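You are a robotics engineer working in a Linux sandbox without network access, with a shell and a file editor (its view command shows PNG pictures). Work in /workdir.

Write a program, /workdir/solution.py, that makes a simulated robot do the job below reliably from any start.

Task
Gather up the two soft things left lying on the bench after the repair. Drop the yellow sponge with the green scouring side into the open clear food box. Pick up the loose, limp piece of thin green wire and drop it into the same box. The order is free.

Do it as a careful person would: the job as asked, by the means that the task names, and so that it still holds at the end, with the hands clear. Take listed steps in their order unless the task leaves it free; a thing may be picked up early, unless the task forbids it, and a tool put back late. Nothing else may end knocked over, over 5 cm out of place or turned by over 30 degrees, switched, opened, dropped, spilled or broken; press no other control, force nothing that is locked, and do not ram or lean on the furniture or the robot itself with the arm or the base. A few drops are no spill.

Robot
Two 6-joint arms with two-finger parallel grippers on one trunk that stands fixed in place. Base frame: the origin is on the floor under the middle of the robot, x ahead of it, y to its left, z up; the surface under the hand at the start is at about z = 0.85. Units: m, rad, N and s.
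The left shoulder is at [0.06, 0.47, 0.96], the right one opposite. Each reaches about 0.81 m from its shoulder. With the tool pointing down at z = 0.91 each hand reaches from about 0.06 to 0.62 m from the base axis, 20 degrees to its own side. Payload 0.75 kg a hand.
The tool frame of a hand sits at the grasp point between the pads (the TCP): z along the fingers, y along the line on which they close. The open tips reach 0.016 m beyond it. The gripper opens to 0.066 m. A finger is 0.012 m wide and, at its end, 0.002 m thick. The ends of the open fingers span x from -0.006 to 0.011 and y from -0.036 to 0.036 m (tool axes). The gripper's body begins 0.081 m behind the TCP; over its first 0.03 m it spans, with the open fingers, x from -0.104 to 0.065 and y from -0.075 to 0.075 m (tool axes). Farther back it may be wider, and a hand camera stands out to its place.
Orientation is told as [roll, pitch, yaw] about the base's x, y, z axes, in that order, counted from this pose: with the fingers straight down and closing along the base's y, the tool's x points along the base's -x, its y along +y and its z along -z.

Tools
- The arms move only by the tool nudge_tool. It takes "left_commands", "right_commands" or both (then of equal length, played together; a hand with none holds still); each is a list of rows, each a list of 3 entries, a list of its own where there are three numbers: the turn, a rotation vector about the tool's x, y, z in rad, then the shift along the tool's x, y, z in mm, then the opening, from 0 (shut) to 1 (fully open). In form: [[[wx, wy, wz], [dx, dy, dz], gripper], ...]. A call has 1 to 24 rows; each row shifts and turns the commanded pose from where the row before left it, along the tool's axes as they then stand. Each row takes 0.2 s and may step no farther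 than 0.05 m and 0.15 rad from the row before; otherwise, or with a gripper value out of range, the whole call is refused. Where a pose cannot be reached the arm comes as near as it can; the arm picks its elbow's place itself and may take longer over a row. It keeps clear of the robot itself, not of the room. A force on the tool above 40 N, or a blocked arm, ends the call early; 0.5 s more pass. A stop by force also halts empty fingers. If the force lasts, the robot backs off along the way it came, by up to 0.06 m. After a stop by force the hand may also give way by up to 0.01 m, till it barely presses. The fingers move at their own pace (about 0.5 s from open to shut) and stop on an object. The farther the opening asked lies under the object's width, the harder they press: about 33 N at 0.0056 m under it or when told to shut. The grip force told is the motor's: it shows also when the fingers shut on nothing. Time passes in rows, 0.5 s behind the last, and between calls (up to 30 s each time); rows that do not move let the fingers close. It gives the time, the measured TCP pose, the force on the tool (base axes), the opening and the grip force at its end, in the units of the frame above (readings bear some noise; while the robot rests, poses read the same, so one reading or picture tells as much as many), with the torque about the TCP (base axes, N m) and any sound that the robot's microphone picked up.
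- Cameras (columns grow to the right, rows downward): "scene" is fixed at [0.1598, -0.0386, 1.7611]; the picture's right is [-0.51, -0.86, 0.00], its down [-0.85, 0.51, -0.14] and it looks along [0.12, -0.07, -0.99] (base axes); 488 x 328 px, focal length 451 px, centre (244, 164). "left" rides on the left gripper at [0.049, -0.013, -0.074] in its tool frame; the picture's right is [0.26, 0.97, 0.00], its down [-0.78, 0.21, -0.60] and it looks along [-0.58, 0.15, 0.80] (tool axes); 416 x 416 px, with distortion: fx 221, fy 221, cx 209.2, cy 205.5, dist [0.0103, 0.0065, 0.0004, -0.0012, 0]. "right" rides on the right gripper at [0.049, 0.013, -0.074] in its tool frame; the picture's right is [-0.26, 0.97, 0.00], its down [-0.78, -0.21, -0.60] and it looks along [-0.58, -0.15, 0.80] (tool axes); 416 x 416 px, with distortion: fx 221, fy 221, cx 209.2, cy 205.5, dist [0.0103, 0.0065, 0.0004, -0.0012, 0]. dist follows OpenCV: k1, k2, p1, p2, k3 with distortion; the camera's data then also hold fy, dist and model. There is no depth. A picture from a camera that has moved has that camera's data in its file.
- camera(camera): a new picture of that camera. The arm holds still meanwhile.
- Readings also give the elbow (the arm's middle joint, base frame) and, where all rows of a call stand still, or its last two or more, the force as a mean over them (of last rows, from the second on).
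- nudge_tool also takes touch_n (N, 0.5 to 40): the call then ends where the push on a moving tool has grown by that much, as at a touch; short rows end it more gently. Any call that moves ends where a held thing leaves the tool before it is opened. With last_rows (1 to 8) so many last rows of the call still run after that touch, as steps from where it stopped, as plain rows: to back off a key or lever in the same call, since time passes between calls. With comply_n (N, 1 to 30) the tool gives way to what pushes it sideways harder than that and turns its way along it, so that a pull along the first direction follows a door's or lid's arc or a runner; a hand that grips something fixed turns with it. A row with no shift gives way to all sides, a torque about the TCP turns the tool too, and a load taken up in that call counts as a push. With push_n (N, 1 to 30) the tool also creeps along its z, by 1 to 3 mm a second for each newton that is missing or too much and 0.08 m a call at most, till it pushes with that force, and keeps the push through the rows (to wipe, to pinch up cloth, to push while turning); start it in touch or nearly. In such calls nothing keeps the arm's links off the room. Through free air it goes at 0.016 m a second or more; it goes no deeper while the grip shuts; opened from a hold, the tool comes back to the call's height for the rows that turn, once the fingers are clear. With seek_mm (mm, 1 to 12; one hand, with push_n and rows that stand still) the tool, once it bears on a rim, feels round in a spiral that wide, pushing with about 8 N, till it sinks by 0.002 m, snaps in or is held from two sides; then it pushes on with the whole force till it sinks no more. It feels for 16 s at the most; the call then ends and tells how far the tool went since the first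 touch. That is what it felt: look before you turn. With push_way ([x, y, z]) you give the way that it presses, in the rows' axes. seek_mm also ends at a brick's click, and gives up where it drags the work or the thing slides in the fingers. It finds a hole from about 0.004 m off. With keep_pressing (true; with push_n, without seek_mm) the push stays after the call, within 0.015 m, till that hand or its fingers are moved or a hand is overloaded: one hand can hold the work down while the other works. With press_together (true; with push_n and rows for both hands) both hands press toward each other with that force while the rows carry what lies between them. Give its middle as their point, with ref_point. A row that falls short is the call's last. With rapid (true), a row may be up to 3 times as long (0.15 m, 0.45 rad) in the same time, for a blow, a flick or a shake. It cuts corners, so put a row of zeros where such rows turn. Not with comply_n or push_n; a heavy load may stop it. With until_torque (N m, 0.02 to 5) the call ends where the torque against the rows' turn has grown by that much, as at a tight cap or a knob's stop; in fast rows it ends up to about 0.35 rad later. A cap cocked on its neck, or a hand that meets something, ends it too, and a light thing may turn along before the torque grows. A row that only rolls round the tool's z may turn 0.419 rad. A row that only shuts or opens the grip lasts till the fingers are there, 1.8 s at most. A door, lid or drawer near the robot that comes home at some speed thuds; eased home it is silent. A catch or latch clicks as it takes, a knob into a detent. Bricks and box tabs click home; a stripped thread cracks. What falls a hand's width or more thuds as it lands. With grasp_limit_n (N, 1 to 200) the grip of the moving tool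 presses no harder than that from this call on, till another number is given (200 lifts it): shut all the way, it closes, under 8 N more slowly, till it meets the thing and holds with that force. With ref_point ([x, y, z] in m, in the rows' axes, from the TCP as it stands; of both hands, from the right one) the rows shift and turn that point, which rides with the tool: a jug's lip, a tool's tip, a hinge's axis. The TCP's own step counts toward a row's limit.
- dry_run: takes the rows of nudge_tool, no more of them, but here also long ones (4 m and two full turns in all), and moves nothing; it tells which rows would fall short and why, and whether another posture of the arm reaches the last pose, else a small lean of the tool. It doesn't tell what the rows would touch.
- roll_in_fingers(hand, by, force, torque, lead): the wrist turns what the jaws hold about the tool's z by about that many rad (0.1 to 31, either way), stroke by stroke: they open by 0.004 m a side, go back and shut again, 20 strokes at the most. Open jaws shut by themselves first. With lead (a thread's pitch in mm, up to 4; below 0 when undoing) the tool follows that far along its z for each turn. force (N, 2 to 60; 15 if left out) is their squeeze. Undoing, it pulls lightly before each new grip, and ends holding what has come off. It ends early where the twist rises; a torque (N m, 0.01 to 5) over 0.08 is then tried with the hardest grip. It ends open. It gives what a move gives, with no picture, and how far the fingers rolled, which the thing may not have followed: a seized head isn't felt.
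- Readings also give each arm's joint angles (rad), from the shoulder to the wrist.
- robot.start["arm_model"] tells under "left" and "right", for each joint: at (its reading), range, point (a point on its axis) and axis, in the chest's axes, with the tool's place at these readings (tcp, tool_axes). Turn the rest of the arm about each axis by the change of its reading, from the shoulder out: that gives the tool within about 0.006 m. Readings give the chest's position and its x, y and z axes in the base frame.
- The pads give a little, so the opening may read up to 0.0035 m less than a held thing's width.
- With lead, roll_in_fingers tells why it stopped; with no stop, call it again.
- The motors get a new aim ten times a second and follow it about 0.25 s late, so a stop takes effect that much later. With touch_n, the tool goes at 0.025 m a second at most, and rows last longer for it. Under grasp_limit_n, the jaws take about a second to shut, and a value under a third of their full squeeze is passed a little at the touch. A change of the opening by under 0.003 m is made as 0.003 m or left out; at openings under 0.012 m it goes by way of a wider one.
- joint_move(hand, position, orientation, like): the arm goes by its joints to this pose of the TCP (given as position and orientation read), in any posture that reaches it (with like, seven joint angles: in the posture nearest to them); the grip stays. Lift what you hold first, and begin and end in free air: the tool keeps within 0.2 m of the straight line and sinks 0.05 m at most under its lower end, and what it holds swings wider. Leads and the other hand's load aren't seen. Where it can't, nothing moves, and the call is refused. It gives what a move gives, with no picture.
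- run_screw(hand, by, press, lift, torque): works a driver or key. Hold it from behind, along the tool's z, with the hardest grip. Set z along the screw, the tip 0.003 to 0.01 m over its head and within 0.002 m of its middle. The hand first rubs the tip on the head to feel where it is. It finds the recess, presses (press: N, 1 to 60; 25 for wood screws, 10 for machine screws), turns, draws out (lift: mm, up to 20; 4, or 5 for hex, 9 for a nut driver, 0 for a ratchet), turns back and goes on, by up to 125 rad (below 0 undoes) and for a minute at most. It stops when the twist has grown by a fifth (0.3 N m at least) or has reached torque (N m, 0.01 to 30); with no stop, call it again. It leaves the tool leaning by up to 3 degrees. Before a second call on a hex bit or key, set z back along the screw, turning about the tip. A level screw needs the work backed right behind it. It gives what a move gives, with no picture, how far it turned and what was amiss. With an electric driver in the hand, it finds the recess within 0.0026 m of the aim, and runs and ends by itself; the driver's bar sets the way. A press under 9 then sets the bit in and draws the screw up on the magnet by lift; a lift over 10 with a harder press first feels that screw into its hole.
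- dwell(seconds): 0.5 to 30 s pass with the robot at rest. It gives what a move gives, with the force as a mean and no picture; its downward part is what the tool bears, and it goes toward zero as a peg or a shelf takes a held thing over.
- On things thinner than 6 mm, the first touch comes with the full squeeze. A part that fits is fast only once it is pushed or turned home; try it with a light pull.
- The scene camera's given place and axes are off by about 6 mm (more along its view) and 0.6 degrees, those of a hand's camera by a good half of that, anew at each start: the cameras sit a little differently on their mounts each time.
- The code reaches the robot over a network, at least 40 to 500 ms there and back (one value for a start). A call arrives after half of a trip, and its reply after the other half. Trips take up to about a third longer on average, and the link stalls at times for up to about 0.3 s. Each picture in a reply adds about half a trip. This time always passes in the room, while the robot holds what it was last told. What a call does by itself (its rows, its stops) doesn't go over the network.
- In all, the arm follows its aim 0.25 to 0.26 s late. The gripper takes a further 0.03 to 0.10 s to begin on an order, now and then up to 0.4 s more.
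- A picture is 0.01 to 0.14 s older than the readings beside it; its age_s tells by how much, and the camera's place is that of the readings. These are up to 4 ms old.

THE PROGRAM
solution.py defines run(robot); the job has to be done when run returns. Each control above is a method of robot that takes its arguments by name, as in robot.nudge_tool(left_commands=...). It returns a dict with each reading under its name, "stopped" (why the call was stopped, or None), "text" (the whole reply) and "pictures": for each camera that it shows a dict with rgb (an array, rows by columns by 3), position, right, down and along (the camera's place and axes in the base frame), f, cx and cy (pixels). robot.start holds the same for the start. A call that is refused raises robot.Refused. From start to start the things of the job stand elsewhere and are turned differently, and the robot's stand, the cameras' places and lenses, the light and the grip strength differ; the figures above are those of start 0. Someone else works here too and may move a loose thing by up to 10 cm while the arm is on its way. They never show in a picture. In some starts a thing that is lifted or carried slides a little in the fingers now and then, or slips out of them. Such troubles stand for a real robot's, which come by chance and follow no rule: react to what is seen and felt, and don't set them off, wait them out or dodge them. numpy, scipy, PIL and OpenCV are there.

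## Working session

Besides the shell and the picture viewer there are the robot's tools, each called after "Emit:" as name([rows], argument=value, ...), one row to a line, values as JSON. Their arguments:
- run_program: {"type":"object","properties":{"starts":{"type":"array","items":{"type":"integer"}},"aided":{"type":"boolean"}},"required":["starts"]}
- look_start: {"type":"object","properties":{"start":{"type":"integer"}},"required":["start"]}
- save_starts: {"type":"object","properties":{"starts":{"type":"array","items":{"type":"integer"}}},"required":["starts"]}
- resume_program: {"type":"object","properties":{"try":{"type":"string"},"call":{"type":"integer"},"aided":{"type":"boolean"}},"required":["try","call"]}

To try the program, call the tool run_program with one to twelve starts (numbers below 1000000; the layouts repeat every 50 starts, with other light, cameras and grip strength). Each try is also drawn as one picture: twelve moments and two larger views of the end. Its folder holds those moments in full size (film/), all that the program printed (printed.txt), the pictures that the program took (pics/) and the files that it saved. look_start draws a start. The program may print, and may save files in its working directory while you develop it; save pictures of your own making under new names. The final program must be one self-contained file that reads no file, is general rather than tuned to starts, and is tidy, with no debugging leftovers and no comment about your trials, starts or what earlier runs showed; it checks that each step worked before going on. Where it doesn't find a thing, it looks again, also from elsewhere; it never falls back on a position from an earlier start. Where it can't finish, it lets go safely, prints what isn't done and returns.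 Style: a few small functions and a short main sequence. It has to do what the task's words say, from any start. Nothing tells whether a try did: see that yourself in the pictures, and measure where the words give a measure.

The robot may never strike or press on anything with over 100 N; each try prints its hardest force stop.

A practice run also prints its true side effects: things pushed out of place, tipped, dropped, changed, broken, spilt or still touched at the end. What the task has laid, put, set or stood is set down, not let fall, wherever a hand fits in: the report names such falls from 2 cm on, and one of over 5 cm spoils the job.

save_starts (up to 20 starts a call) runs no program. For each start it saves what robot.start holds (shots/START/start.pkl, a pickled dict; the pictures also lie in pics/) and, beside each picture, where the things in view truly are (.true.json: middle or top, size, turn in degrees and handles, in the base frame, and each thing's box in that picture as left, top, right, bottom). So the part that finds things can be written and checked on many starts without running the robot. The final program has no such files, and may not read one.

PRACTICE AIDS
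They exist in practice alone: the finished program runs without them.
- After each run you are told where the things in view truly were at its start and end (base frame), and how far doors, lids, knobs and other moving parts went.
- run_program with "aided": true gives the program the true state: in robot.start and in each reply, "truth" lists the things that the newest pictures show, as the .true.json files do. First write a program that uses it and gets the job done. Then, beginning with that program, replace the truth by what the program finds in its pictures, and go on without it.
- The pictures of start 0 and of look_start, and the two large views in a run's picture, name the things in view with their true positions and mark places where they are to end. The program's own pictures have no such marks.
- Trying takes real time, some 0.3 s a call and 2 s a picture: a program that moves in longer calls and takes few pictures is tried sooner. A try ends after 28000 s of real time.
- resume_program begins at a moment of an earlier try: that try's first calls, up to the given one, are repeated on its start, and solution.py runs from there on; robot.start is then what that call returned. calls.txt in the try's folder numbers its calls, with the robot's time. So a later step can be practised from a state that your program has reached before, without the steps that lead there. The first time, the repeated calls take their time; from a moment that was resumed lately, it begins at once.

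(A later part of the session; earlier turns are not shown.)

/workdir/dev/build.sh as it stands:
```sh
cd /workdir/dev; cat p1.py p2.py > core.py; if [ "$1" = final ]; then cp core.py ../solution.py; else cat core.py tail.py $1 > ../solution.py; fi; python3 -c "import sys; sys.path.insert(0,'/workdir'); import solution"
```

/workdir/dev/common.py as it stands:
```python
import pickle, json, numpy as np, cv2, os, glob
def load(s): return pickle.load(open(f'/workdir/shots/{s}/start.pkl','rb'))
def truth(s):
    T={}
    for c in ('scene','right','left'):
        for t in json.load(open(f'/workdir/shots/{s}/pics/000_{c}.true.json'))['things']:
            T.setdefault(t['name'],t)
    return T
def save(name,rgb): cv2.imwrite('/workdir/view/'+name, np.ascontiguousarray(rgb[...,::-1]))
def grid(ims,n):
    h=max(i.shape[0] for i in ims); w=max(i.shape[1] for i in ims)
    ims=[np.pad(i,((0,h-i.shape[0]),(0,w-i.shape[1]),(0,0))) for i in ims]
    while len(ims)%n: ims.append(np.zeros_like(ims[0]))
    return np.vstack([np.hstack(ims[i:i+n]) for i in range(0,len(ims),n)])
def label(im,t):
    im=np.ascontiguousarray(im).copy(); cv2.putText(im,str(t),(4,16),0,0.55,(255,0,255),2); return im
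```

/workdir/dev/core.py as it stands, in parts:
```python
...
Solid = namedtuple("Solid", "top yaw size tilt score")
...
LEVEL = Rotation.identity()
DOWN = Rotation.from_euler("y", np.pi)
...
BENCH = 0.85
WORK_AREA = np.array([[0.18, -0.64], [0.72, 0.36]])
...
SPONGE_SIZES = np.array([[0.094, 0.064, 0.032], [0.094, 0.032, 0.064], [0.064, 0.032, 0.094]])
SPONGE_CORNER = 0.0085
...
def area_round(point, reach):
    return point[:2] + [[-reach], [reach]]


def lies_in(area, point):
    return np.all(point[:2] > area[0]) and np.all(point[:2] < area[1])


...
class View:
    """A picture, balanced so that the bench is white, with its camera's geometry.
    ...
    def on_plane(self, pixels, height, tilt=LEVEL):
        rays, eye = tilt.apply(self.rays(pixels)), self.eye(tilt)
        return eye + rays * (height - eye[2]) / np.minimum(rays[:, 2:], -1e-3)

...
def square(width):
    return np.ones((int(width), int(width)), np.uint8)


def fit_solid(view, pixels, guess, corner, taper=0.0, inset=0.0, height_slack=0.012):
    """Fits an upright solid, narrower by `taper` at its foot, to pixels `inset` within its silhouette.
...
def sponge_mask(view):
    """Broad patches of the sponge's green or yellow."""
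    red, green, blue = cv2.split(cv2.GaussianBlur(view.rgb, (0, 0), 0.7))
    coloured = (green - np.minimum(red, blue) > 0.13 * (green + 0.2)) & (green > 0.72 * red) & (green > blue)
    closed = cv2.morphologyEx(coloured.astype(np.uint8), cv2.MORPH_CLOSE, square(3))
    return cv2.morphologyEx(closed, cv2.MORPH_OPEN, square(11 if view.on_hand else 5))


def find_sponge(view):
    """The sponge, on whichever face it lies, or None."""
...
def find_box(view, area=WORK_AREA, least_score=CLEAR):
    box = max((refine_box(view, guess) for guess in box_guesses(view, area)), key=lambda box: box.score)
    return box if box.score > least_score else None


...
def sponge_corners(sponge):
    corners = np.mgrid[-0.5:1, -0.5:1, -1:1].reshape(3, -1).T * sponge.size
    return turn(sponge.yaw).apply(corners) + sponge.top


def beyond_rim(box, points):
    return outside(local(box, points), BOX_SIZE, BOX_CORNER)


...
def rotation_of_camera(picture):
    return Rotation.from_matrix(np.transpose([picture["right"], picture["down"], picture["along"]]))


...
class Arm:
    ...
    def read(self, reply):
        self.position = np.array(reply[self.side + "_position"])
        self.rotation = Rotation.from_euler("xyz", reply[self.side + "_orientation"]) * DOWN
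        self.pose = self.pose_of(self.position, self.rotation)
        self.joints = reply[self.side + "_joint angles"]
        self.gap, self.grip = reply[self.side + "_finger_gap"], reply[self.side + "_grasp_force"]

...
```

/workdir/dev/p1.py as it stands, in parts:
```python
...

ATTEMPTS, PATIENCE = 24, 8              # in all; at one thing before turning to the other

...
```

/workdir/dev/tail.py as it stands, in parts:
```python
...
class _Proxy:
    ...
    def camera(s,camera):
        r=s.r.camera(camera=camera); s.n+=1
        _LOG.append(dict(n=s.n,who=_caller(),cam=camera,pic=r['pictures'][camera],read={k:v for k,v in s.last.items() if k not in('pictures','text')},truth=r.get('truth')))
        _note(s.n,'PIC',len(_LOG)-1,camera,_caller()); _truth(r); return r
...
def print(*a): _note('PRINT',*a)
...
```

View /workdir/view/a.png

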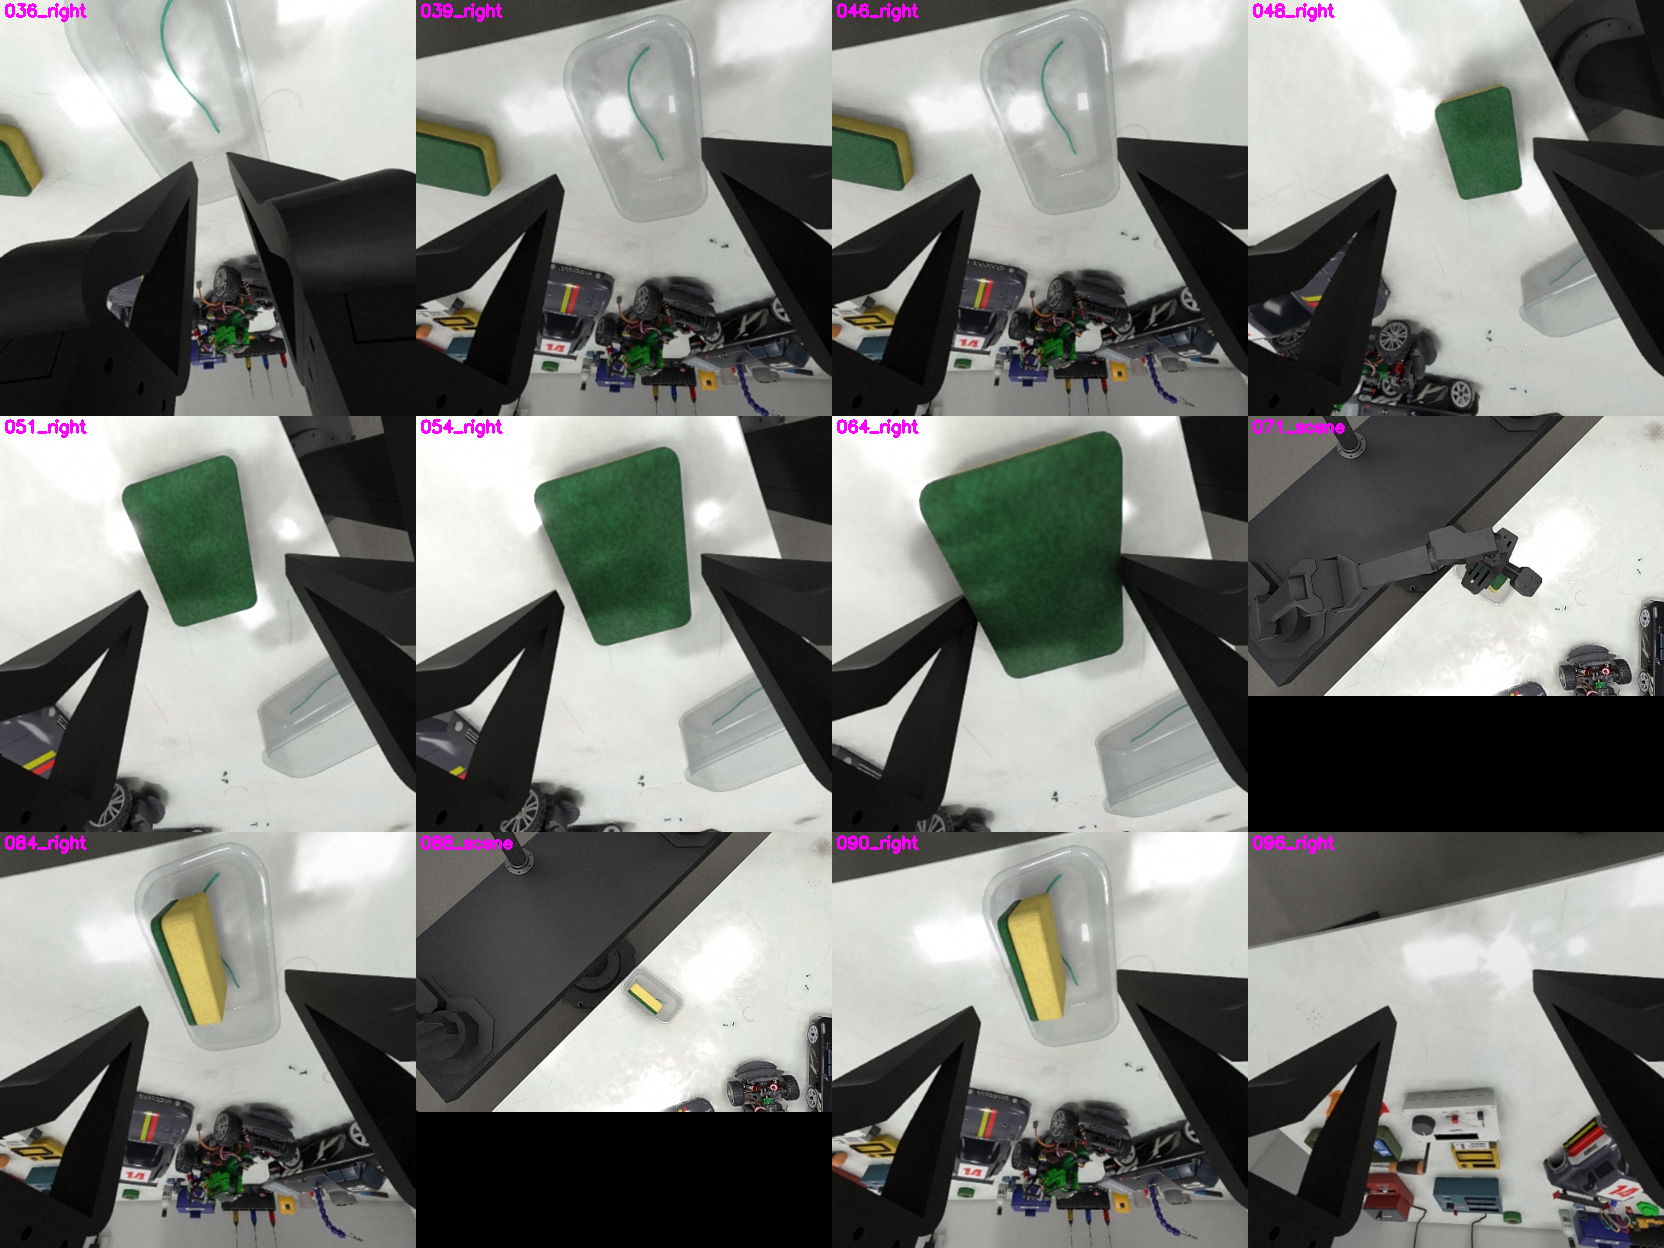

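```bash
cd /workdir/dev; cp ../solution.py solution_068.py; cat tail.py; cat lat.py; cat b2.py; python3 - <<'E'
from common import *
import core as S
d='/workdir/runs/068_start8045/pics/'
def pic(n):
    j=json.load(open(d+n+'.json')); j['rgb']=cv2.imread(d+n+'.png')[...,::-1]; return j
st=pic('000_right')
print(st.keys())
E
```

```text
# ======================= development harness =======================
import pickle as _pk, sys as _sys, traceback as _tb
_LOG=[]; _TXT=[]; _TR={}
def _note(*a): _TXT.append(' '.join(str(x) for x in a))
def _fmt(o):
    if o is None: return 'None'
    if isinstance(o,Solid): return f"top{np.round(o.top*1000).astype(int)} yaw{np.degrees(o.yaw):.1f} tilt{np.round(np.degrees(o.tilt.as_rotvec()[:2]),1)} h{o.size[2]*1000:.0f} s{o.score:.2f}"
    if isinstance(o,np.ndarray) and o.ndim==2: return f"n{len(o)} mid{np.round(o.mean(0)*1000).astype(int)} span{norm(np.ptp(o,axis=0))*1000:.0f}"
    if isinstance(o,np.ndarray) and o.dtype!=bool: return str(np.round(o*1000,1))
    return str(o)
def _caller():
    f=_sys._getframe(2); n=[]
    while f and f.f_code.co_name!='run' and f.f_code.co_name!='_run':
        if not f.f_code.co_name.startswith(('_','<')) and f.f_code.co_name not in('go','play','look','nudge_tool','joint_move'): n.append(f.f_code.co_name)
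        f=f.f_back
    return '<'.join(n[:2])
def _truth(r):
    for t in r.get('truth') or []:
        if t['name'] in('sponge','food box','green wire'):
            k=(tuple(t['centre']),t.get('yaw'),t.get('top_z'),t.get('tilt'))
            if _TR.get(t['name'])!=k: _TR[t['name']]=k; _note('      TRUE',t['name'],*[x for x in k if x is not None])
class _Proxy:
    def __init__(s,r): s.r=r; s.start=r.start; s.Refused=r.Refused; s.n=0; s.last=r.start; _truth(r.start)
    def camera(s,camera):
        r=s.r.camera(camera=camera); s.n+=1
        _LOG.append(dict(n=s.n,who=_caller(),cam=camera,pic=r['pictures'][camera],read={k:v for k,v in s.last.items() if k not in('pictures','text')},truth=r.get('truth')))
        _note(s.n,'PIC',len(_LOG)-1,camera,_caller()); _truth(r); return r
    def joint_move(s,**kw): return s._log(s.r.joint_move(**kw),kw['hand'])
    def nudge_tool(s,**kw): return s._log(s.r.nudge_tool(**kw),'left' if 'left_commands' in kw else 'right')
    def _log(s,r,d):
        s.n+=1; s.last=r
        _note(s.n,f"t{r['time_s']}",d[0],_caller(),np.round(np.array(r[d+'_position'])*1000,1),np.round(np.degrees(r[d+'_orientation'])).astype(int),'Fz',r[d+'_ft_force'][2],'gap',r[d+'_finger_gap'],r[d+'_grasp_force'],r['stopped'] or '',[l for l in r['text'].split('\n') if not l.startswith(('left_','right_','chest','time_s','right joints','left joints','truth'))] or ''); _truth(r); return r
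_DEPTH=[0]
def _wrap(name):
    f=globals()[name]
    def _g(*a,**k):
        _DEPTH[0]+=1
        try: o=f(*a,**k)
        finally: _DEPTH[0]-=1
        if not _DEPTH[0]:
            _note('    ',name,_fmt(o))
            if _LOG: _LOG[-1].setdefault('out',[]).append((name,tuple(o) if isinstance(o,Solid) else o))
        return o
    globals()[name]=_g
for _n in ('find_box','find_sponge','find_wire','refine_box','at_tips','follow_wire','free_spot','wire_is_in','sponge_is_in'):
    if _n in globals(): _wrap(_n)
_print=print
def print(*a): _note('PRINT',*a)
_run=run
def run(robot):
    try: _run(_Proxy(robot))
    except Exception: _note(_tb.format_exc()); _print(_tb.format_exc()[-200:])
    _pk.dump(_LOG,open('log.pkl','wb')); open('notes.txt','w').write('\n'.join(_TXT)+'\n')
import glob,re,sys,numpy as np
rows=[]
for f in sorted(glob.glob('/workdir/runs/*/notes.txt')):
    run=f.split('/')[-2]
    if int(run[:3])<int(sys.argv[1]): continue
    T={}; state=None; box0=None; hb=None; lastpic=''
    L=open(f).read().split('\n')
    for i,l in enumerate(L):
        m=re.match(r'\s+TRUE (\w+ ?\w*) \(([^)]*)\)(.*)',l)
        if m: T[m.group(1).strip()]=(np.array(eval(m.group(2))),m.group(3).split())
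        if 'PIC' in l: lastpic=l
        m=re.match(r'\s+find_box top\[\s*(\S+)\s+(\S+)\s+(\S+)\] yaw(\S+) tilt\[\s*(\S+)\s+(\S+)\s*\]',l)
        if m and 'inspect' in lastpic and 'food box' in T: hb=(np.array([float(x) for x in m.groups()]),T['food box'][0])
        m=re.match(r'\d+ t\S+ (.) (\S+) \[(.*?)\] \[(.*?)\] Fz \S+ gap (\S+)',l)
        if not m: continue
        if m.group(2)=='close_in<drop_in':
            if state is None: box0=T.get('food box')
            state=m
        elif m.group(2)=='set_opening<drop_in' and state is not None and box0 is not None and hb is not None:
            sp=float(state.group(5))>0.03
            if sp and 'sponge' in T and np.linalg.norm(hb[1]-box0[0])<0.004:
                p=np.array(state.group(3).split(),float); o=np.array(state.group(4).split(),float); a=np.radians(o[2])
                e=(T['sponge'][0]-box0[0])[:2]*1000; R=np.array([[np.cos(a),np.sin(a)],[-np.sin(a),np.cos(a)]])
                rows.append((run,state.group(1),o,e,R@e,R@(T['sponge'][0][:2]*1000-p[:2]),R@(hb[1][:2]*1000-hb[0][:2]),hb[0][4:]))
            state=None
        else: state=None
rows.sort(key=lambda r:np.hypot(*r[2][:2]))
E=np.array([r[4] for r in rows]); lean=np.array([np.hypot(*r[2][:2]) for r in rows]); side=np.array([r[1]=='r' for r in rows])
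for s in (1,0):
  for lo,hi in((0,10),(10,20),(20,28),(28,60)):
    k=(side==s)&(lean>=lo)&(lean<hi)
    if k.any(): print('lr'[s],lo,hi,k.sum(),'along',np.round([E[k,0].mean(),E[k,0].std()],1),'across',np.round([E[k,1].mean(),E[k,1].std(),abs(E[k,1]).max()],1))
for r in rows[-22:]: print(r[0],r[1],r[2],'err',np.round(r[4]),'sp-tcp',np.round(r[5]),'truebox-seen',np.round(r[6]),r[7])
from common import *
import core as S, sys
rows=[]
for f in sorted(glob.glob('/workdir/runs/*/log.pkl')):
    run=f.split('/')[-2]
    if int(run[:3])<int(sys.argv[1]): continue
    try: log=pickle.load(open(f,'rb'))
    except Exception: continue
    for i,e in enumerate(log):
        if 'inspect' not in e['who']: continue
        o=[o for n,o in e.get('out',[]) if n=='find_box']; t=[t for t in e['truth'] or [] if t['name']=='food box']
        if not o or not o[0] or not t: continue
        b=S.Solid(*o[0]); v=S.View(e['pic'],np.array(e['read'][e['cam']+'_position']))
        px=v.pixels(S.box_silhouette(v,b)[0],b.tilt); bb=t[0].get('box')
        rows.append((run,i,px[:,1].min(),px[:,1].max(),px[:,0].min(),px[:,0].max(),b.score,np.hypot(*(b.top[:2]-t[0]['centre'][:2]))*1000,abs(np.degrees(S.wrap(b.yaw-np.radians(t[0]['yaw']),np.pi)))))
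A=np.array([r[2:] for r in rows]); print(len(A)); q=[0,1,5,25,50,75,95,99,100]
for j,n in enumerate('top bottom left right score err yawerr'.split()): print(n,np.round(np.percentile(A[:,j],q),2 if n=='score' else 0))
for lo,hi in((-99,0),(0,10),(10,20),(20,30),(30,45),(45,200)):
    k=(A[:,0]>=lo)&(A[:,0]<hi); print(lo,hi,k.sum(),'score',np.round(np.percentile(A[k,4],[5,50]),2),'err',np.round(np.percentile(A[k,5],[50,95,100])))
print([(r[0],r[1],round(r[2]),round(float(r[6]),2),round(r[7])) for r in rows if r[7]>13])
dict_keys(['position', 'right', 'down', 'along', 'f', 'cx', 'cy', 'fy', 'dist', 'model', 'age_s', 'rgb'])
```

```bash
cd /workdir/dev; sed -i 's/^ATTEMPTS, PATIENCE = 24, 8 /ATTEMPTS, PATIENCE = 24, 8 /' p1.py; sh build.sh; sed -i 's/^ATTEMPTS, PATIENCE = 24, 8 /ATTEMPTS, PATIENCE = 3, 8 /' ../solution.py; grep -n ATTEMPTS ../solution.py
```

```text
55:ATTEMPTS, PATIENCE = 3, 8              # in all; at one thing before turning to the other
979:    for _ in range(ATTEMPTS):
```

Emit:
run_program(starts=[8045], aided=true)

```text
start 8045: the program ran to its end; ended at 105 s after 71 calls; force stops 0; side effects: none; picture: runs/069_start8045/film.png
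truly, at the start (base frame, m): sponge middle [0.366, -0.238, 0.866]; food box middle [0.367, -0.017, 0.88], turned -173.0 degrees; green wire middle [0.513, -0.118, 0.851]
truly, at the end (base frame, m): sponge middle [0.365, -0.017, 0.872]; food box middle [0.367, -0.017, 0.88], turned -173.0 degrees; throttle slider middle [0.587, -0.492, 0.892], slid to -0.0 (shut 0.0, open 0.04); transmitter power switch middle [0.595, -0.538, 0.892], slid to 0.0 (shut 0.0, open 0.012); steering wheel middle [0.607, -0.6, 0.894], turned to 45.0 degrees (shut 0.0, open 90.0)
truly, parts that move: transmitter power switch slides from 0 (shut) to 12 (open) mm: 0 at the start, 0 to 0 on the way, 0 at the end; steering wheel turns from 0 (shut) to 90 (open) degrees: 45 at the start, 45 to 45 on the way, 45 at the end; front left wheel turns from 0 (shut) to 360 (open) degrees: -0 at the start, -0 to -0 on the way, -0 at the end; suspension arm turns from 0 (shut) to 7 (open) degrees: -0 at the start, -0 to -0 on the way, -0 at the end; servo lead turns from 0 (shut) to 50 (open) degrees: -0 at the start, -0 to -0 on the way, -0 at the end; servo lead turns from 0 (shut) to 50 (open) degrees: -0 at the start, -0 to -0 on the way, -0 at the end; suspension arm turns from 0 (shut) to 7 (open) degrees: -0 at the start, -0 to -0 on the way, -0 at the end; servo lead turns from 0 (shut) to 50 (open) degrees: 0 at the start, 0 to 0 on the way, 0 at the end
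```

```bash
cd /workdir; cat > solution.py <<'E'
import numpy as np
def run(robot):
    s=robot.start
    print({k:s[k] for k in ('time_s','right_position','right_orientation','right_finger_gap','right_grasp_force','right_ft_force') if k in s})
    for c in ('right','scene'):
        r=robot.camera(camera=c)
        for t in r.get('truth') or []:
            if t['name'] in('sponge','food box'): print(c,{k:v for k,v in t.items() if k not in('box',)})
E
```

```text
(no output)
```

Emit:
resume_program(try="068_start8045", call=57, aided=true)

```text
start 8045: the program ran to its end; ended at 90 s after 2 calls; force stops 0; side effects: sponge is still touched; picture: runs/070_start8045/film.png
truly, at the start (base frame, m): sponge middle [0.366, -0.238, 0.866]; food box middle [0.367, -0.017, 0.88], turned -173.0 degrees; green wire middle [0.513, -0.118, 0.851]
truly, at the end (base frame, m): sponge middle [0.364, -0.015, 0.984]; food box middle [0.367, -0.017, 0.88], turned -173.0 degrees; green wire middle [0.353, -0.018, 0.855]; front left wheel middle [0.687, -0.052, 0.88], turned to -0.0 degrees (shut 0.0, open 360.0); suspension arm middle [0.714, -0.029, 0.874], turned to -0.0 degrees (shut 0.0, open 7.0); servo lead middle [0.72, -0.113, 0.861], turned to -0.0 degrees (shut 0.0, open 50.0); servo lead middle [0.735, -0.105, 0.888], turned to 0.0 degrees (shut 0.0, open 50.0); servo lead middle [0.751, -0.087, 0.891], turned to -0.0 degrees (shut 0.0, open 50.0); suspension arm middle [0.755, 0.021, 0.874], turned to -0.0 degrees (shut 0.0, open 7.0); steering knuckle middle [0.768, 0.047, 0.881], turned to 0.0 degrees (shut 0.0, open 16.0); front right wheel middle [0.773, 0.052, 0.88], turned to 0.0 degrees (shut 0.0, open 360.0); rally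 car chassis middle [0.803, -0.06, 0.911], turned -39.0 degrees
truly, parts that move: transmitter power switch slides from 0 (shut) to 12 (open) mm: 0 at the start, 0 to 0 on the way, 0 at the end; steering wheel turns from 0 (shut) to 90 (open) degrees: 45 at the start, 45 to 45 on the way, 45 at the end; front left wheel turns from 0 (shut) to 360 (open) degrees: -0 at the start, -0 to -0 on the way, -0 at the end; suspension arm turns from 0 (shut) to 7 (open) degrees: -0 at the start, -0 to -0 on the way, -0 at the end; servo lead turns from 0 (shut) to 50 (open) degrees: -0 at the start, -0 to -0 on the way, -0 at the end; servo lead turns from 0 (shut) to 50 (open) degrees: -0 at the start, -0 to -0 on the way, -0 at the end; suspension arm turns from 0 (shut) to 7 (open) degrees: -0 at the start, -0 to -0 on the way, -0 at the end; steering knuckle turns from 0 (shut) to 16 (open) degrees: 0 at the start, 0 to 0 on the way, 0 at the end
{'time_s': 88.7, 'right_position': [0.3634, -0.0136, 0.9944], 'right_orientation': [0.052, -0.092, 0.166], 'right_finger_gap': 0.0437, 'right_grasp_force': 6.0, 'right_ft_force': [-12.7, -20.2, -7.1]}
right {'name': 'sponge', 'centre': [0.364, -0.015, 0.984], 'corners': [[0.411, -0.042, 0.981], [0.403, 0.023, 0.994], [0.317, 0.011, 0.986], [0.326, -0.053, 0.972]], 'top_z': 1.008}
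right {'name': 'food box', 'centre': [0.367, -0.017, 0.88], 'size': [0.162, 0.09, 0.061], 'yaw': -173.0, 'tilt': 0, 'foot_top_z': [0.85, 0.911]}
scene {'name': 'sponge', 'centre': [0.364, -0.015, 0.984], 'corners': [[0.411, -0.042, 0.981], [0.403, 0.023, 0.994], [0.317, 0.012, 0.986], [0.326, -0.053, 0.972]], 'top_z': 1.008}
scene {'name': 'food box', 'centre': [0.367, -0.017, 0.88], 'size': [0.162, 0.09, 0.061], 'yaw': -173.0, 'tilt': 0, 'foot_top_z': [0.85, 0.911]}
```

Emit:
resume_program(try="068_start8045", call=63, aided=true)

```text
start 8045: the program ran to its end; ended at 96 s after 2 calls; force stops 0; side effects: sponge is still touched; picture: runs/071_start8045/film.png
truly, at the start (base frame, m): sponge middle [0.366, -0.238, 0.866]; food box middle [0.367, -0.017, 0.88], turned -173.0 degrees; green wire middle [0.513, -0.118, 0.851]
truly, at the end (base frame, m): sponge middle [0.363, -0.015, 0.92]; food box middle [0.367, -0.017, 0.88], turned -173.0 degrees; green wire middle [0.353, -0.018, 0.855]; M3 by 10 screw middle [0.563, 0.064, 0.852], turned 40.0 degrees; M3 by 8 screw middle [0.576, 0.082, 0.852], turned -70.0 degrees; front left wheel middle [0.687, -0.052, 0.88], turned to -0.0 degrees (shut 0.0, open 360.0); suspension arm middle [0.714, -0.029, 0.874], turned to -0.0 degrees (shut 0.0, open 7.0); servo lead middle [0.72, -0.113, 0.861], turned to -0.0 degrees (shut 0.0, open 50.0); servo lead middle [0.735, -0.105, 0.888], turned to 0.0 degrees (shut 0.0, open 50.0); servo lead middle [0.751, -0.087, 0.891], turned to -0.0 degrees (shut 0.0, open 50.0); suspension arm middle [0.755, 0.021, 0.874], turned to -0.0 degrees (shut 0.0, open 7.0); steering knuckle middle [0.768, 0.047, 0.881], turned to 0.0 degrees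 (shut 0.0, open 16.0); front right wheel middle [0.773, 0.052, 0.88], turned to 0.0 degrees (shut 0.0, open 360.0); used cable tie middle [0.581, 0.663, 0.852], turned -70.0 degrees; rally car chassis middle [0.803, -0.06, 0.911], turned -39.0 degrees; pickup wheel middle [0.743, 0.206, 0.878], turned to -0.0 degrees (shut 0.0, open 360.0)
truly, parts that move: front left wheel turns from 0 (shut) to 360 (open) degrees: -0 at the start, -0 to -0 on the way, -0 at the end; suspension arm turns from 0 (shut) to 7 (open) degrees: -0 at the start, -0 to -0 on the way, -0 at the end; suspension arm turns from 0 (shut) to 7 (open) degrees: -0 at the start, -0 to -0 on the way, -0 at the end; steering knuckle turns from 0 (shut) to 16 (open) degrees: 0 at the start, 0 to 0 on the way, 0 at the end; front right wheel turns from 0 (shut) to 360 (open) degrees: 0 at the start, 0 to 0 on the way, 0 at the end; pickup wheel turns from 0 (shut) to 360 (open) degrees: -0 at the start, -0 to -0 on the way, -0 at the end; servo lead turns from 0 (shut) to 50 (open) degrees: -0 at the start, -0 to -0 on the way, -0 at the end; servo lead turns from 0 (shut) to 50 (open) degrees: 0 at the start, 0 to 0 on the way, 0 at the end
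{'time_s': 95.0, 'right_position': [0.3629, -0.0132, 0.9326], 'right_orientation': [0.047, -0.082, 0.169], 'right_finger_gap': 0.0437, 'right_grasp_force': 6.0, 'right_ft_force': [7.3, 11.7, 3.8]}
right {'name': 'sponge', 'centre': [0.363, -0.015, 0.921], 'corners': [[0.411, -0.041, 0.918], [0.401, 0.023, 0.931], [0.315, 0.01, 0.924], [0.326, -0.054, 0.91]], 'top_z': 0.945}
right {'name': 'food box', 'centre': [0.367, -0.017, 0.88], 'size': [0.162, 0.09, 0.061], 'yaw': -173.0, 'tilt': 0, 'foot_top_z': [0.85, 0.911]}
scene {'name': 'sponge', 'centre': [0.363, -0.015, 0.921], 'corners': [[0.411, -0.041, 0.918], [0.401, 0.023, 0.931], [0.315, 0.01, 0.924], [0.326, -0.054, 0.91]], 'top_z': 0.944}
scene {'name': 'food box', 'centre': [0.367, -0.017, 0.88], 'size': [0.162, 0.09, 0.061], 'yaw': -173.0, 'tilt': 0, 'foot_top_z': [0.85, 0.911]}
```

Emit:
resume_program(try="068_start8045", call=64, aided=true)

```text
start 8045: the program ran to its end; ended at 98 s after 2 calls; force stops 0; side effects: sponge is still touched; picture: runs/072_start8045/film.png
truly, at the start (base frame, m): sponge middle [0.366, -0.238, 0.866]; food box middle [0.367, -0.017, 0.88], turned -173.0 degrees; green wire middle [0.513, -0.118, 0.851]
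truly, at the end (base frame, m): sponge middle [0.365, -0.014, 0.895]; food box middle [0.367, -0.016, 0.88], turned -173.0 degrees; green wire middle [0.354, -0.017, 0.855]; M3 by 10 screw middle [0.563, 0.064, 0.852], turned 40.0 degrees; M3 by 8 screw middle [0.576, 0.082, 0.852], turned -70.0 degrees; front left wheel middle [0.687, -0.052, 0.88], turned to -0.0 degrees (shut 0.0, open 360.0); suspension arm middle [0.714, -0.029, 0.874], turned to -0.0 degrees (shut 0.0, open 7.0); servo lead middle [0.72, -0.113, 0.861], turned to -0.0 degrees (shut 0.0, open 50.0); servo lead middle [0.735, -0.105, 0.888], turned to 0.0 degrees (shut 0.0, open 50.0); servo lead middle [0.751, -0.087, 0.891], turned to -0.0 degrees (shut 0.0, open 50.0); suspension arm middle [0.755, 0.021, 0.874], turned to -0.0 degrees (shut 0.0, open 7.0); steering knuckle middle [0.768, 0.047, 0.881], turned to 0.0 degrees (shut 0.0, open 16.0); front right wheel middle [0.773, 0.052, 0.88], turned to 0.0 degrees (shut 0.0, open 360.0); used cable tie middle [0.581, 0.663, 0.852], turned -70.0 degrees; rally car chassis middle [0.803, -0.06, 0.911], turned -39.0 degrees; pickup wheel middle [0.743, 0.206, 0.878], turned to -0.0 degrees (shut 0.0, open 360.0)
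truly, parts that move: front left wheel turns from 0 (shut) to 360 (open) degrees: -0 at the start, -0 to -0 on the way, -0 at the end; suspension arm turns from 0 (shut) to 7 (open) degrees: -0 at the start, -0 to -0 on the way, -0 at the end; servo lead turns from 0 (shut) to 50 (open) degrees: -0 at the start, -0 to -0 on the way, -0 at the end; servo lead turns from 0 (shut) to 50 (open) degrees: 0 at the start, 0 to 0 on the way, 0 at the end; servo lead turns from 0 (shut) to 50 (open) degrees: -0 at the start, -0 to -0 on the way, -0 at the end; suspension arm turns from 0 (shut) to 7 (open) degrees: -0 at the start, -0 to -0 on the way, -0 at the end; steering knuckle turns from 0 (shut) to 16 (open) degrees: 0 at the start, 0 to 0 on the way, 0 at the end; front right wheel turns from 0 (shut) to 360 (open) degrees: 0 at the start, 0 to 0 on the way, 0 at the end
{'time_s': 96.6, 'right_position': [0.3631, -0.0141, 0.9309], 'right_orientation': [0.042, -0.084, 0.169], 'right_finger_gap': 0.0658, 'right_grasp_force': 0.1, 'right_ft_force': [8.9, 12.7, 2.3]}
right {'name': 'sponge', 'centre': [0.365, -0.014, 0.895], 'corners': [[0.415, -0.036, 0.886], [0.406, 0.023, 0.892], [0.315, 0.008, 0.904], [0.324, -0.051, 0.898]], 'top_z': 0.919}
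right {'name': 'food box', 'centre': [0.367, -0.016, 0.88], 'size': [0.162, 0.09, 0.061], 'yaw': -173.0, 'tilt': 0, 'foot_top_z': [0.85, 0.911]}
scene {'name': 'sponge', 'centre': [0.365, -0.014, 0.895], 'corners': [[0.415, -0.036, 0.886], [0.406, 0.023, 0.892], [0.315, 0.008, 0.904], [0.324, -0.051, 0.898]], 'top_z': 0.919}
scene {'name': 'food box', 'centre': [0.367, -0.016, 0.88], 'size': [0.162, 0.09, 0.061], 'yaw': -173.0, 'tilt': 0, 'foot_top_z': [0.85, 0.911]}
```

Emit:
resume_program(try="068_start8045", call=65, aided=true)

```text
start 8045: the program ran to its end; ended at 99 s after 2 calls; force stops 0; side effects: sponge is still touched; picture: runs/073_start8045/film.png
truly, at the start (base frame, m): sponge middle [0.366, -0.238, 0.866]; food box middle [0.367, -0.017, 0.88], turned -173.0 degrees; green wire middle [0.513, -0.118, 0.851]
truly, at the end (base frame, m): sponge middle [0.366, -0.022, 0.89]; food box middle [0.369, -0.022, 0.88], turned -174.0 degrees; green wire middle [0.355, -0.022, 0.855]; M3 by 10 screw middle [0.563, 0.064, 0.852], turned 40.0 degrees; front left wheel middle [0.687, -0.052, 0.88], turned to -0.0 degrees (shut 0.0, open 360.0); suspension arm middle [0.714, -0.029, 0.874], turned to -0.0 degrees (shut 0.0, open 7.0); servo lead middle [0.72, -0.113, 0.861], turned to -0.0 degrees (shut 0.0, open 50.0); servo lead middle [0.735, -0.105, 0.888], turned to 0.0 degrees (shut 0.0, open 50.0); servo lead middle [0.751, -0.087, 0.891], turned to -0.0 degrees (shut 0.0, open 50.0); suspension arm middle [0.755, 0.021, 0.874], turned to -0.0 degrees (shut 0.0, open 7.0); steering knuckle middle [0.768, 0.047, 0.881], turned to 0.0 degrees (shut 0.0, open 16.0); front right wheel middle [0.773, 0.052, 0.88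], turned to 0.0 degrees (shut 0.0, open 360.0); used cable tie middle [0.581, 0.663, 0.852], turned -70.0 degrees; rally car chassis middle [0.803, -0.06, 0.911], turned -39.0 degrees; pickup wheel middle [0.743, 0.206, 0.878], turned to -0.0 degrees (shut 0.0, open 360.0)
truly, parts that move: front left wheel turns from 0 (shut) to 360 (open) degrees: -0 at the start, -0 to -0 on the way, -0 at the end; suspension arm turns from 0 (shut) to 7 (open) degrees: -0 at the start, -0 to -0 on the way, -0 at the end; servo lead turns from 0 (shut) to 50 (open) degrees: -0 at the start, -0 to -0 on the way, -0 at the end; servo lead turns from 0 (shut) to 50 (open) degrees: 0 at the start, 0 to 0 on the way, 0 at the end; servo lead turns from 0 (shut) to 50 (open) degrees: -0 at the start, -0 to -0 on the way, -0 at the end; suspension arm turns from 0 (shut) to 7 (open) degrees: -0 at the start, -0 to -0 on the way, -0 at the end; steering knuckle turns from 0 (shut) to 16 (open) degrees: 0 at the start, 0 to 0 on the way, 0 at the end; front right wheel turns from 0 (shut) to 360 (open) degrees: 0 at the start, 0 to 0 on the way, 0 at the end
{'time_s': 97.8, 'right_position': [0.3627, -0.0144, 0.9309], 'right_orientation': [0.04, -0.082, 0.164], 'right_finger_gap': 0.0416, 'right_grasp_force': 0.1, 'right_ft_force': [4.1, 6.1, 0.6]}
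right {'name': 'sponge', 'centre': [0.366, -0.022, 0.89], 'corners': [[0.412, -0.051, 0.9], [0.408, 0.014, 0.894], [0.319, 0.007, 0.88], [0.324, -0.058, 0.886]], 'top_z': 0.919}
right {'name': 'food box', 'centre': [0.369, -0.022, 0.88], 'size': [0.162, 0.09, 0.061], 'yaw': -174.0, 'tilt': 0, 'foot_top_z': [0.85, 0.911]}
scene {'name': 'sponge', 'centre': [0.366, -0.022, 0.89], 'corners': [[0.413, -0.05, 0.899], [0.407, 0.015, 0.894], [0.319, 0.007, 0.88], [0.325, -0.058, 0.885]], 'top_z': 0.919}
scene {'name': 'food box', 'centre': [0.369, -0.022, 0.88], 'size': [0.162, 0.09, 0.061], 'yaw': -174.0, 'tilt': 0, 'foot_top_z': [0.85, 0.911]}
```

Emit:
resume_program(try="068_start8045", call=66, aided=true)

```text
start 8045: the program ran to its end; ended at 100 s after 2 calls; force stops 0; side effects: none; picture: runs/074_start8045/film.png
truly, at the start (base frame, m): sponge middle [0.366, -0.238, 0.866]; food box middle [0.367, -0.017, 0.88], turned -173.0 degrees; green wire middle [0.513, -0.118, 0.851]
truly, at the end (base frame, m): sponge middle [0.362, -0.041, 0.888]; food box middle [0.369, -0.022, 0.88], turned -174.0 degrees; green wire middle [0.355, -0.023, 0.855]; M3 by 10 screw middle [0.563, 0.064, 0.852], turned 40.0 degrees; front left wheel middle [0.687, -0.052, 0.88], turned to -0.0 degrees (shut 0.0, open 360.0); suspension arm middle [0.714, -0.029, 0.874], turned to -0.0 degrees (shut 0.0, open 7.0); servo lead middle [0.72, -0.113, 0.861], turned to -0.0 degrees (shut 0.0, open 50.0); servo lead middle [0.735, -0.105, 0.888], turned to 0.0 degrees (shut 0.0, open 50.0); suspension arm middle [0.755, 0.021, 0.874], turned to -0.0 degrees (shut 0.0, open 7.0); steering knuckle middle [0.768, 0.047, 0.881], turned to 0.0 degrees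 (shut 0.0, open 16.0); front right wheel middle [0.773, 0.052, 0.88], turned to 0.0 degrees (shut 0.0, open 360.0); used cable tie middle [0.581, 0.663, 0.852], turned -70.0 degrees; rally car chassis middle [0.803, -0.06, 0.911], turned -39.0 degrees
truly, parts that move: front left wheel turns from 0 (shut) to 360 (open) degrees: -0 at the start, -0 to -0 on the way, -0 at the end; suspension arm turns from 0 (shut) to 7 (open) degrees: -0 at the start, -0 to -0 on the way, -0 at the end; servo lead turns from 0 (shut) to 50 (open) degrees: -0 at the start, -0 to -0 on the way, -0 at the end; servo lead turns from 0 (shut) to 50 (open) degrees: 0 at the start, 0 to 0 on the way, 0 at the end; servo lead turns from 0 (shut) to 50 (open) degrees: -0 at the start, -0 to -0 on the way, -0 at the end; suspension arm turns from 0 (shut) to 7 (open) degrees: -0 at the start, -0 to -0 on the way, -0 at the end; steering knuckle turns from 0 (shut) to 16 (open) degrees: 0 at the start, 0 to 0 on the way, 0 at the end; front right wheel turns from 0 (shut) to 360 (open) degrees: 0 at the start, 0 to 0 on the way, 0 at the end
{'time_s': 99.2, 'right_position': [0.3638, -0.0128, 0.9974], 'right_orientation': [0.054, -0.094, 0.162], 'right_finger_gap': 0.0416, 'right_grasp_force': 0.1, 'right_ft_force': [-13.9, -20.5, -7.1]}
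right {'name': 'sponge', 'centre': [0.362, -0.041, 0.888], 'corners': [[0.41, -0.054, 0.904], [0.407, -0.02, 0.871], [0.314, -0.027, 0.87], [0.317, -0.062, 0.906]], 'top_z': 0.921}
right {'name': 'food box', 'centre': [0.369, -0.022, 0.88], 'size': [0.162, 0.09, 0.061], 'yaw': -174.0, 'tilt': 0, 'foot_top_z': [0.85, 0.911]}
scene {'name': 'sponge', 'centre': [0.362, -0.041, 0.888], 'corners': [[0.41, -0.054, 0.904], [0.407, -0.02, 0.87], [0.315, -0.027, 0.87], [0.317, -0.061, 0.906]], 'top_z': 0.921}
scene {'name': 'food box', 'centre': [0.369, -0.022, 0.88], 'size': [0.162, 0.09, 0.061], 'yaw': -174.0, 'tilt': 0, 'foot_top_z': [0.85, 0.911]}
```

```bash
cd /workdir/dev; python3 - <<'E'
from common import *
ims=[]
for r in ('071','072','073','074'):
    for p in sorted(glob.glob(f'/workdir/runs/{r}_start8045/pics/*right.png'))[-1:]:
        ims.append(label(cv2.imread(p)[...,::-1],r+os.path.basename(p)))
save('a.png',grid(ims,4))
E
```

```text
(no output)
```

View /workdir/view/a.png

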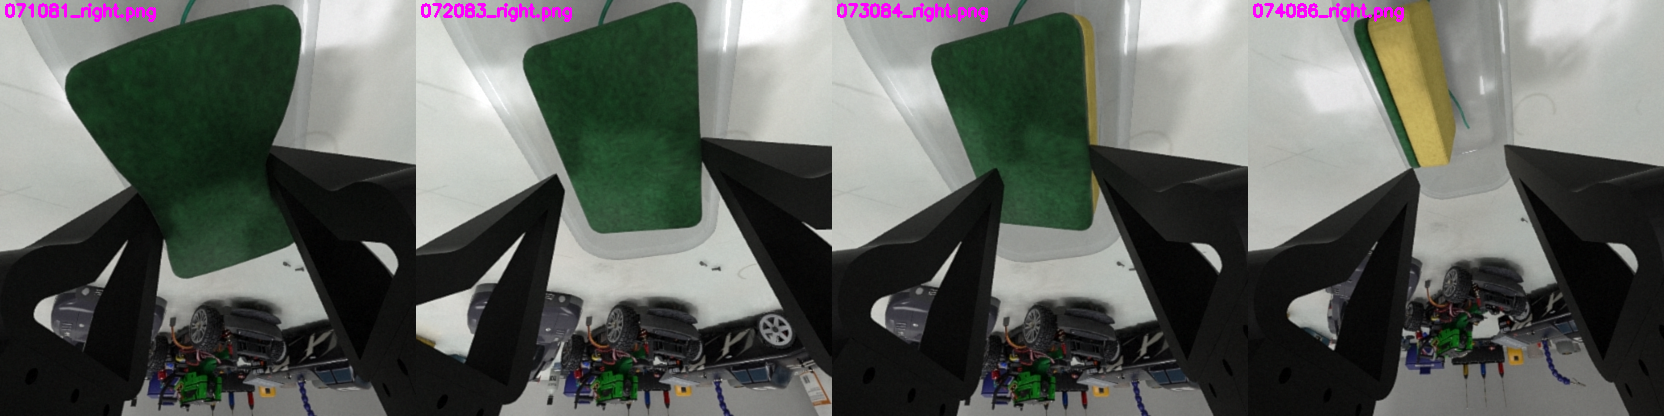

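```bash
cd /workdir/dev; python3 - <<'E'
import glob,re
n=0;jam=[]
for f in sorted(glob.glob('/workdir/runs/*/notes.txt')):
    L=open(f).read().split('\n')
    for i,l in enumerate(L):
        m=re.match(r'\d+ t\S+ (.) (\S+) \[(.*?)\] \[(.*?)\] Fz \S+ gap (\S+) (\S+)',l)
        if m and m.group(2)=='set_opening<is_loaded':
            prev=[x for x in L[:i] if re.match(r'\d+ t',x)][-1]
            if 'drop_in' in prev:
                n+=1
                if float(m.group(6))>0.55: jam.append((f,i))
print(n,len(jam))
for f,i in jam:
    print(f); L=open(f).read().split('\n'); print('\n'.join(x[:150] for x in L[i-4:i+8]))
E
python3 - <<'E'
import sys; sys.path.insert(0,'/workdir/dev')
from common import *
import core as S
from scipy.spatial.transform import Rotation
d='/workdir/runs/068_start8045/pics/'
def pic(n):
    j=json.load(open(d+n+'.json')); j['rgb']=cv2.imread(d+n+'.png')[...,::-1]; return j
off=np.array([0.049,0.013,-0.074])
p0=pic('000_right'); 
camrot=(S.DOWN).inv()*S.rotation_of_camera(p0)
for n in ('084_right','090_right','110_right'):
    p=pic(n); R=S.rotation_of_camera(p)*camrot.inv(); pos=np.array(p['position'])-R.apply(off)
    v=S.View(p,pos); b=S.find_box(v,S.area_round(np.array([0.369,-0.022,0]),0.04)); sp=S.find_sponge(v)
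    print(n,b.top,b.score,np.degrees(b.tilt.as_rotvec()))
    if sp:
        middle = v.pivot + (b.tilt * sp.tilt.inv()).apply(S.sponge_corners(sp).mean(0) - v.pivot)
        print(sp.top,sp.size,sp.score,np.degrees(sp.tilt.as_rotvec()),middle,S.beyond_rim(b,middle))
E
```

```text
22 0
084_right [ 0.36319975 -0.01512109  0.91084334] 0.9306552 [-2.75046603 -3.62252828  0.        ]
090_right [ 0.36289924 -0.01513445  0.91134276] 0.91125923 [-2.57087895 -3.66801109  0.        ]
110_right [ 0.36295388 -0.0163928   0.91109323] 0.8572665 [-3.21977834 -3.78821012  0.        ]
```

```bash
cd /workdir/dev; cat > t_edge.py <<'E'
from common import *
import core as S
from core import *
def pic(p):
    j=json.load(open(p+'.json')); j['rgb']=cv2.imread(p+'.png')[...,::-1]; return j
def handview(d,n):
    side=n.split('_')[1]; off=np.array([0.049,0.013 if side=='right' else -0.013,-0.074])
    camrot=DOWN.inv()*rotation_of_camera(pic(d+'000_'+side))
    p=pic(d+n); R=rotation_of_camera(p)*camrot.inv(); return View(p,np.array(p['position'])-R.apply(off))
if __name__=='__main__':
  d='/workdir/runs/068_start8045/pics/'
  view=handview(d,'084_right'); mask=sponge_mask(view)
  b=find_box(view,area_round(np.array([0.369,-0.022,0]),0.04))
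  black = ((view.grey < 0.33) & (cv2.dilate(mask, square(5)) == 0)).astype(np.uint8)
  hidden = cv2.dilate(black, square(9), borderValue=1)
  for contour in cv2.findContours(mask, cv2.RETR_EXTERNAL, cv2.CHAIN_APPROX_NONE)[0]:
        pixels = contour[:, 0]
        patch = view.on_plane(pixels, BENCH + SPONGE_SIZES[0, 2])
        middle, sides, angle = cv2.minAreaRect(patch[:, :2].astype(np.float32))
        edge = pixels[hidden[pixels[:, 1], pixels[:, 0]] == 0]
        inner = view.rgb[cv2.erode(cv2.drawContours(0 * mask, [contour], 0, 1, cv2.FILLED), square(3)) > 0]
        green = inner[:, 1] > 1.15 * inner[:, 0]
        print(middle,sides,len(edge)/len(pixels),green.mean(),inner[~green, 1].std()/inner[~green, 1].mean())
        if not lies_in(WORK_AREA,np.array(middle)): continue
        edge = edge[::1 + len(edge) // 150]
        for size in SPONGE_SIZES:
            for yaw in np.radians(angle) + np.array([0, np.pi / 2]):
                guess = Solid(np.r_[middle, BENCH + size[2]], yaw, size, LEVEL, 0)
                sp, errors = fit_solid(view, edge, guess, SPONGE_CORNER, inset=0.6)
                m = view.pivot + (b.tilt * sp.tilt.inv()).apply(sponge_corners(sp).mean(0) - view.pivot)
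                print(size,np.round(sp.top,3),np.round(np.degrees(sp.tilt.as_rotvec()),1),np.exp(-errors ** 2 / 4).mean().round(2),m.round(3))
  save('a.png',np.hstack([(view.rgb*200).clip(0,255).astype(np.uint8),np.dstack([mask*255]*3)]))
E
python3 t_edge.py
```

```text
(1.067486047744751, 0.10297220200300217) (0.16238734126091003, 0.04302579164505005) 0.8666666666666667 0.0 0.21443535
(0.85294109582901, -0.0641772672533989) (0.06525669991970062, 0.1665818989276886) 0.030612244897959183 0.9676258992805755 0.34740314
(0.6481339931488037, -0.3565048575401306) (0.05857475847005844, 0.09779294580221176) 0.4842105263157895 0.0 0.42895514
[0.094 0.064 0.032] [ 0.643 -0.292  0.886] [ 7.2 -5.   0. ] 0.58 [ 0.639 -0.314  0.913]
[0.094 0.064 0.032] [ 0.593 -0.321  0.884] [ 5.  -1.5  0. ] 0.59 [ 0.597 -0.337  0.92 ]
[0.094 0.032 0.064] [ 0.717 -0.41   0.951] [-7.1 -3.9  0. ] 0.62 [ 0.718 -0.402  0.888]
[0.094 0.032 0.064] [ 0.65  -0.351  0.916] [ 1.  -1.8  0. ] 0.32 [ 0.653 -0.358  0.916]
[0.064 0.032 0.094] [ 0.634 -0.363  0.957] [-0.7 -1.9  0. ] 0.77 [ 0.637 -0.367  0.931]
[0.064 0.032 0.094] [ 0.698 -0.434  0.955] [-7.5  2.   0. ] 0.65 [ 0.71  -0.424  0.91 ]
(0.35999685525894165, -0.03023231029510498) (0.11948783695697784, 0.051932644098997116) 0.9748427672955975 0.1261996161228407 0.21123241
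[0.094 0.064 0.032] [ 0.333 -0.023  0.893] [3.1 8.7 0. ] 0.28 [ 0.361 -0.037  0.88 ]
[0.094 0.064 0.032] [0.315 0.007 0.963] [-0.3  9.7  0. ] 0.51 [0.329 0.005 0.943]
[0.094 0.032 0.064] [ 0.354 -0.048  0.919] [-9.4 -2.1  0. ] 0.87 [ 0.357 -0.034  0.885]
[0.094 0.032 0.064] [0.299 0.023 1.028] [-6.  8.  0.] 0.56 [0.302 0.023 0.992]
[0.064 0.032 0.094] [ 0.33  -0.023  0.959] [0.8 1.  0. ] 0.71 [ 0.338 -0.029  0.912]
[0.064 0.032 0.094] [ 0.319 -0.042  1.02 ] [-1.5  2.1  0. ] 0.45 [ 0.322 -0.043  0.972]
```

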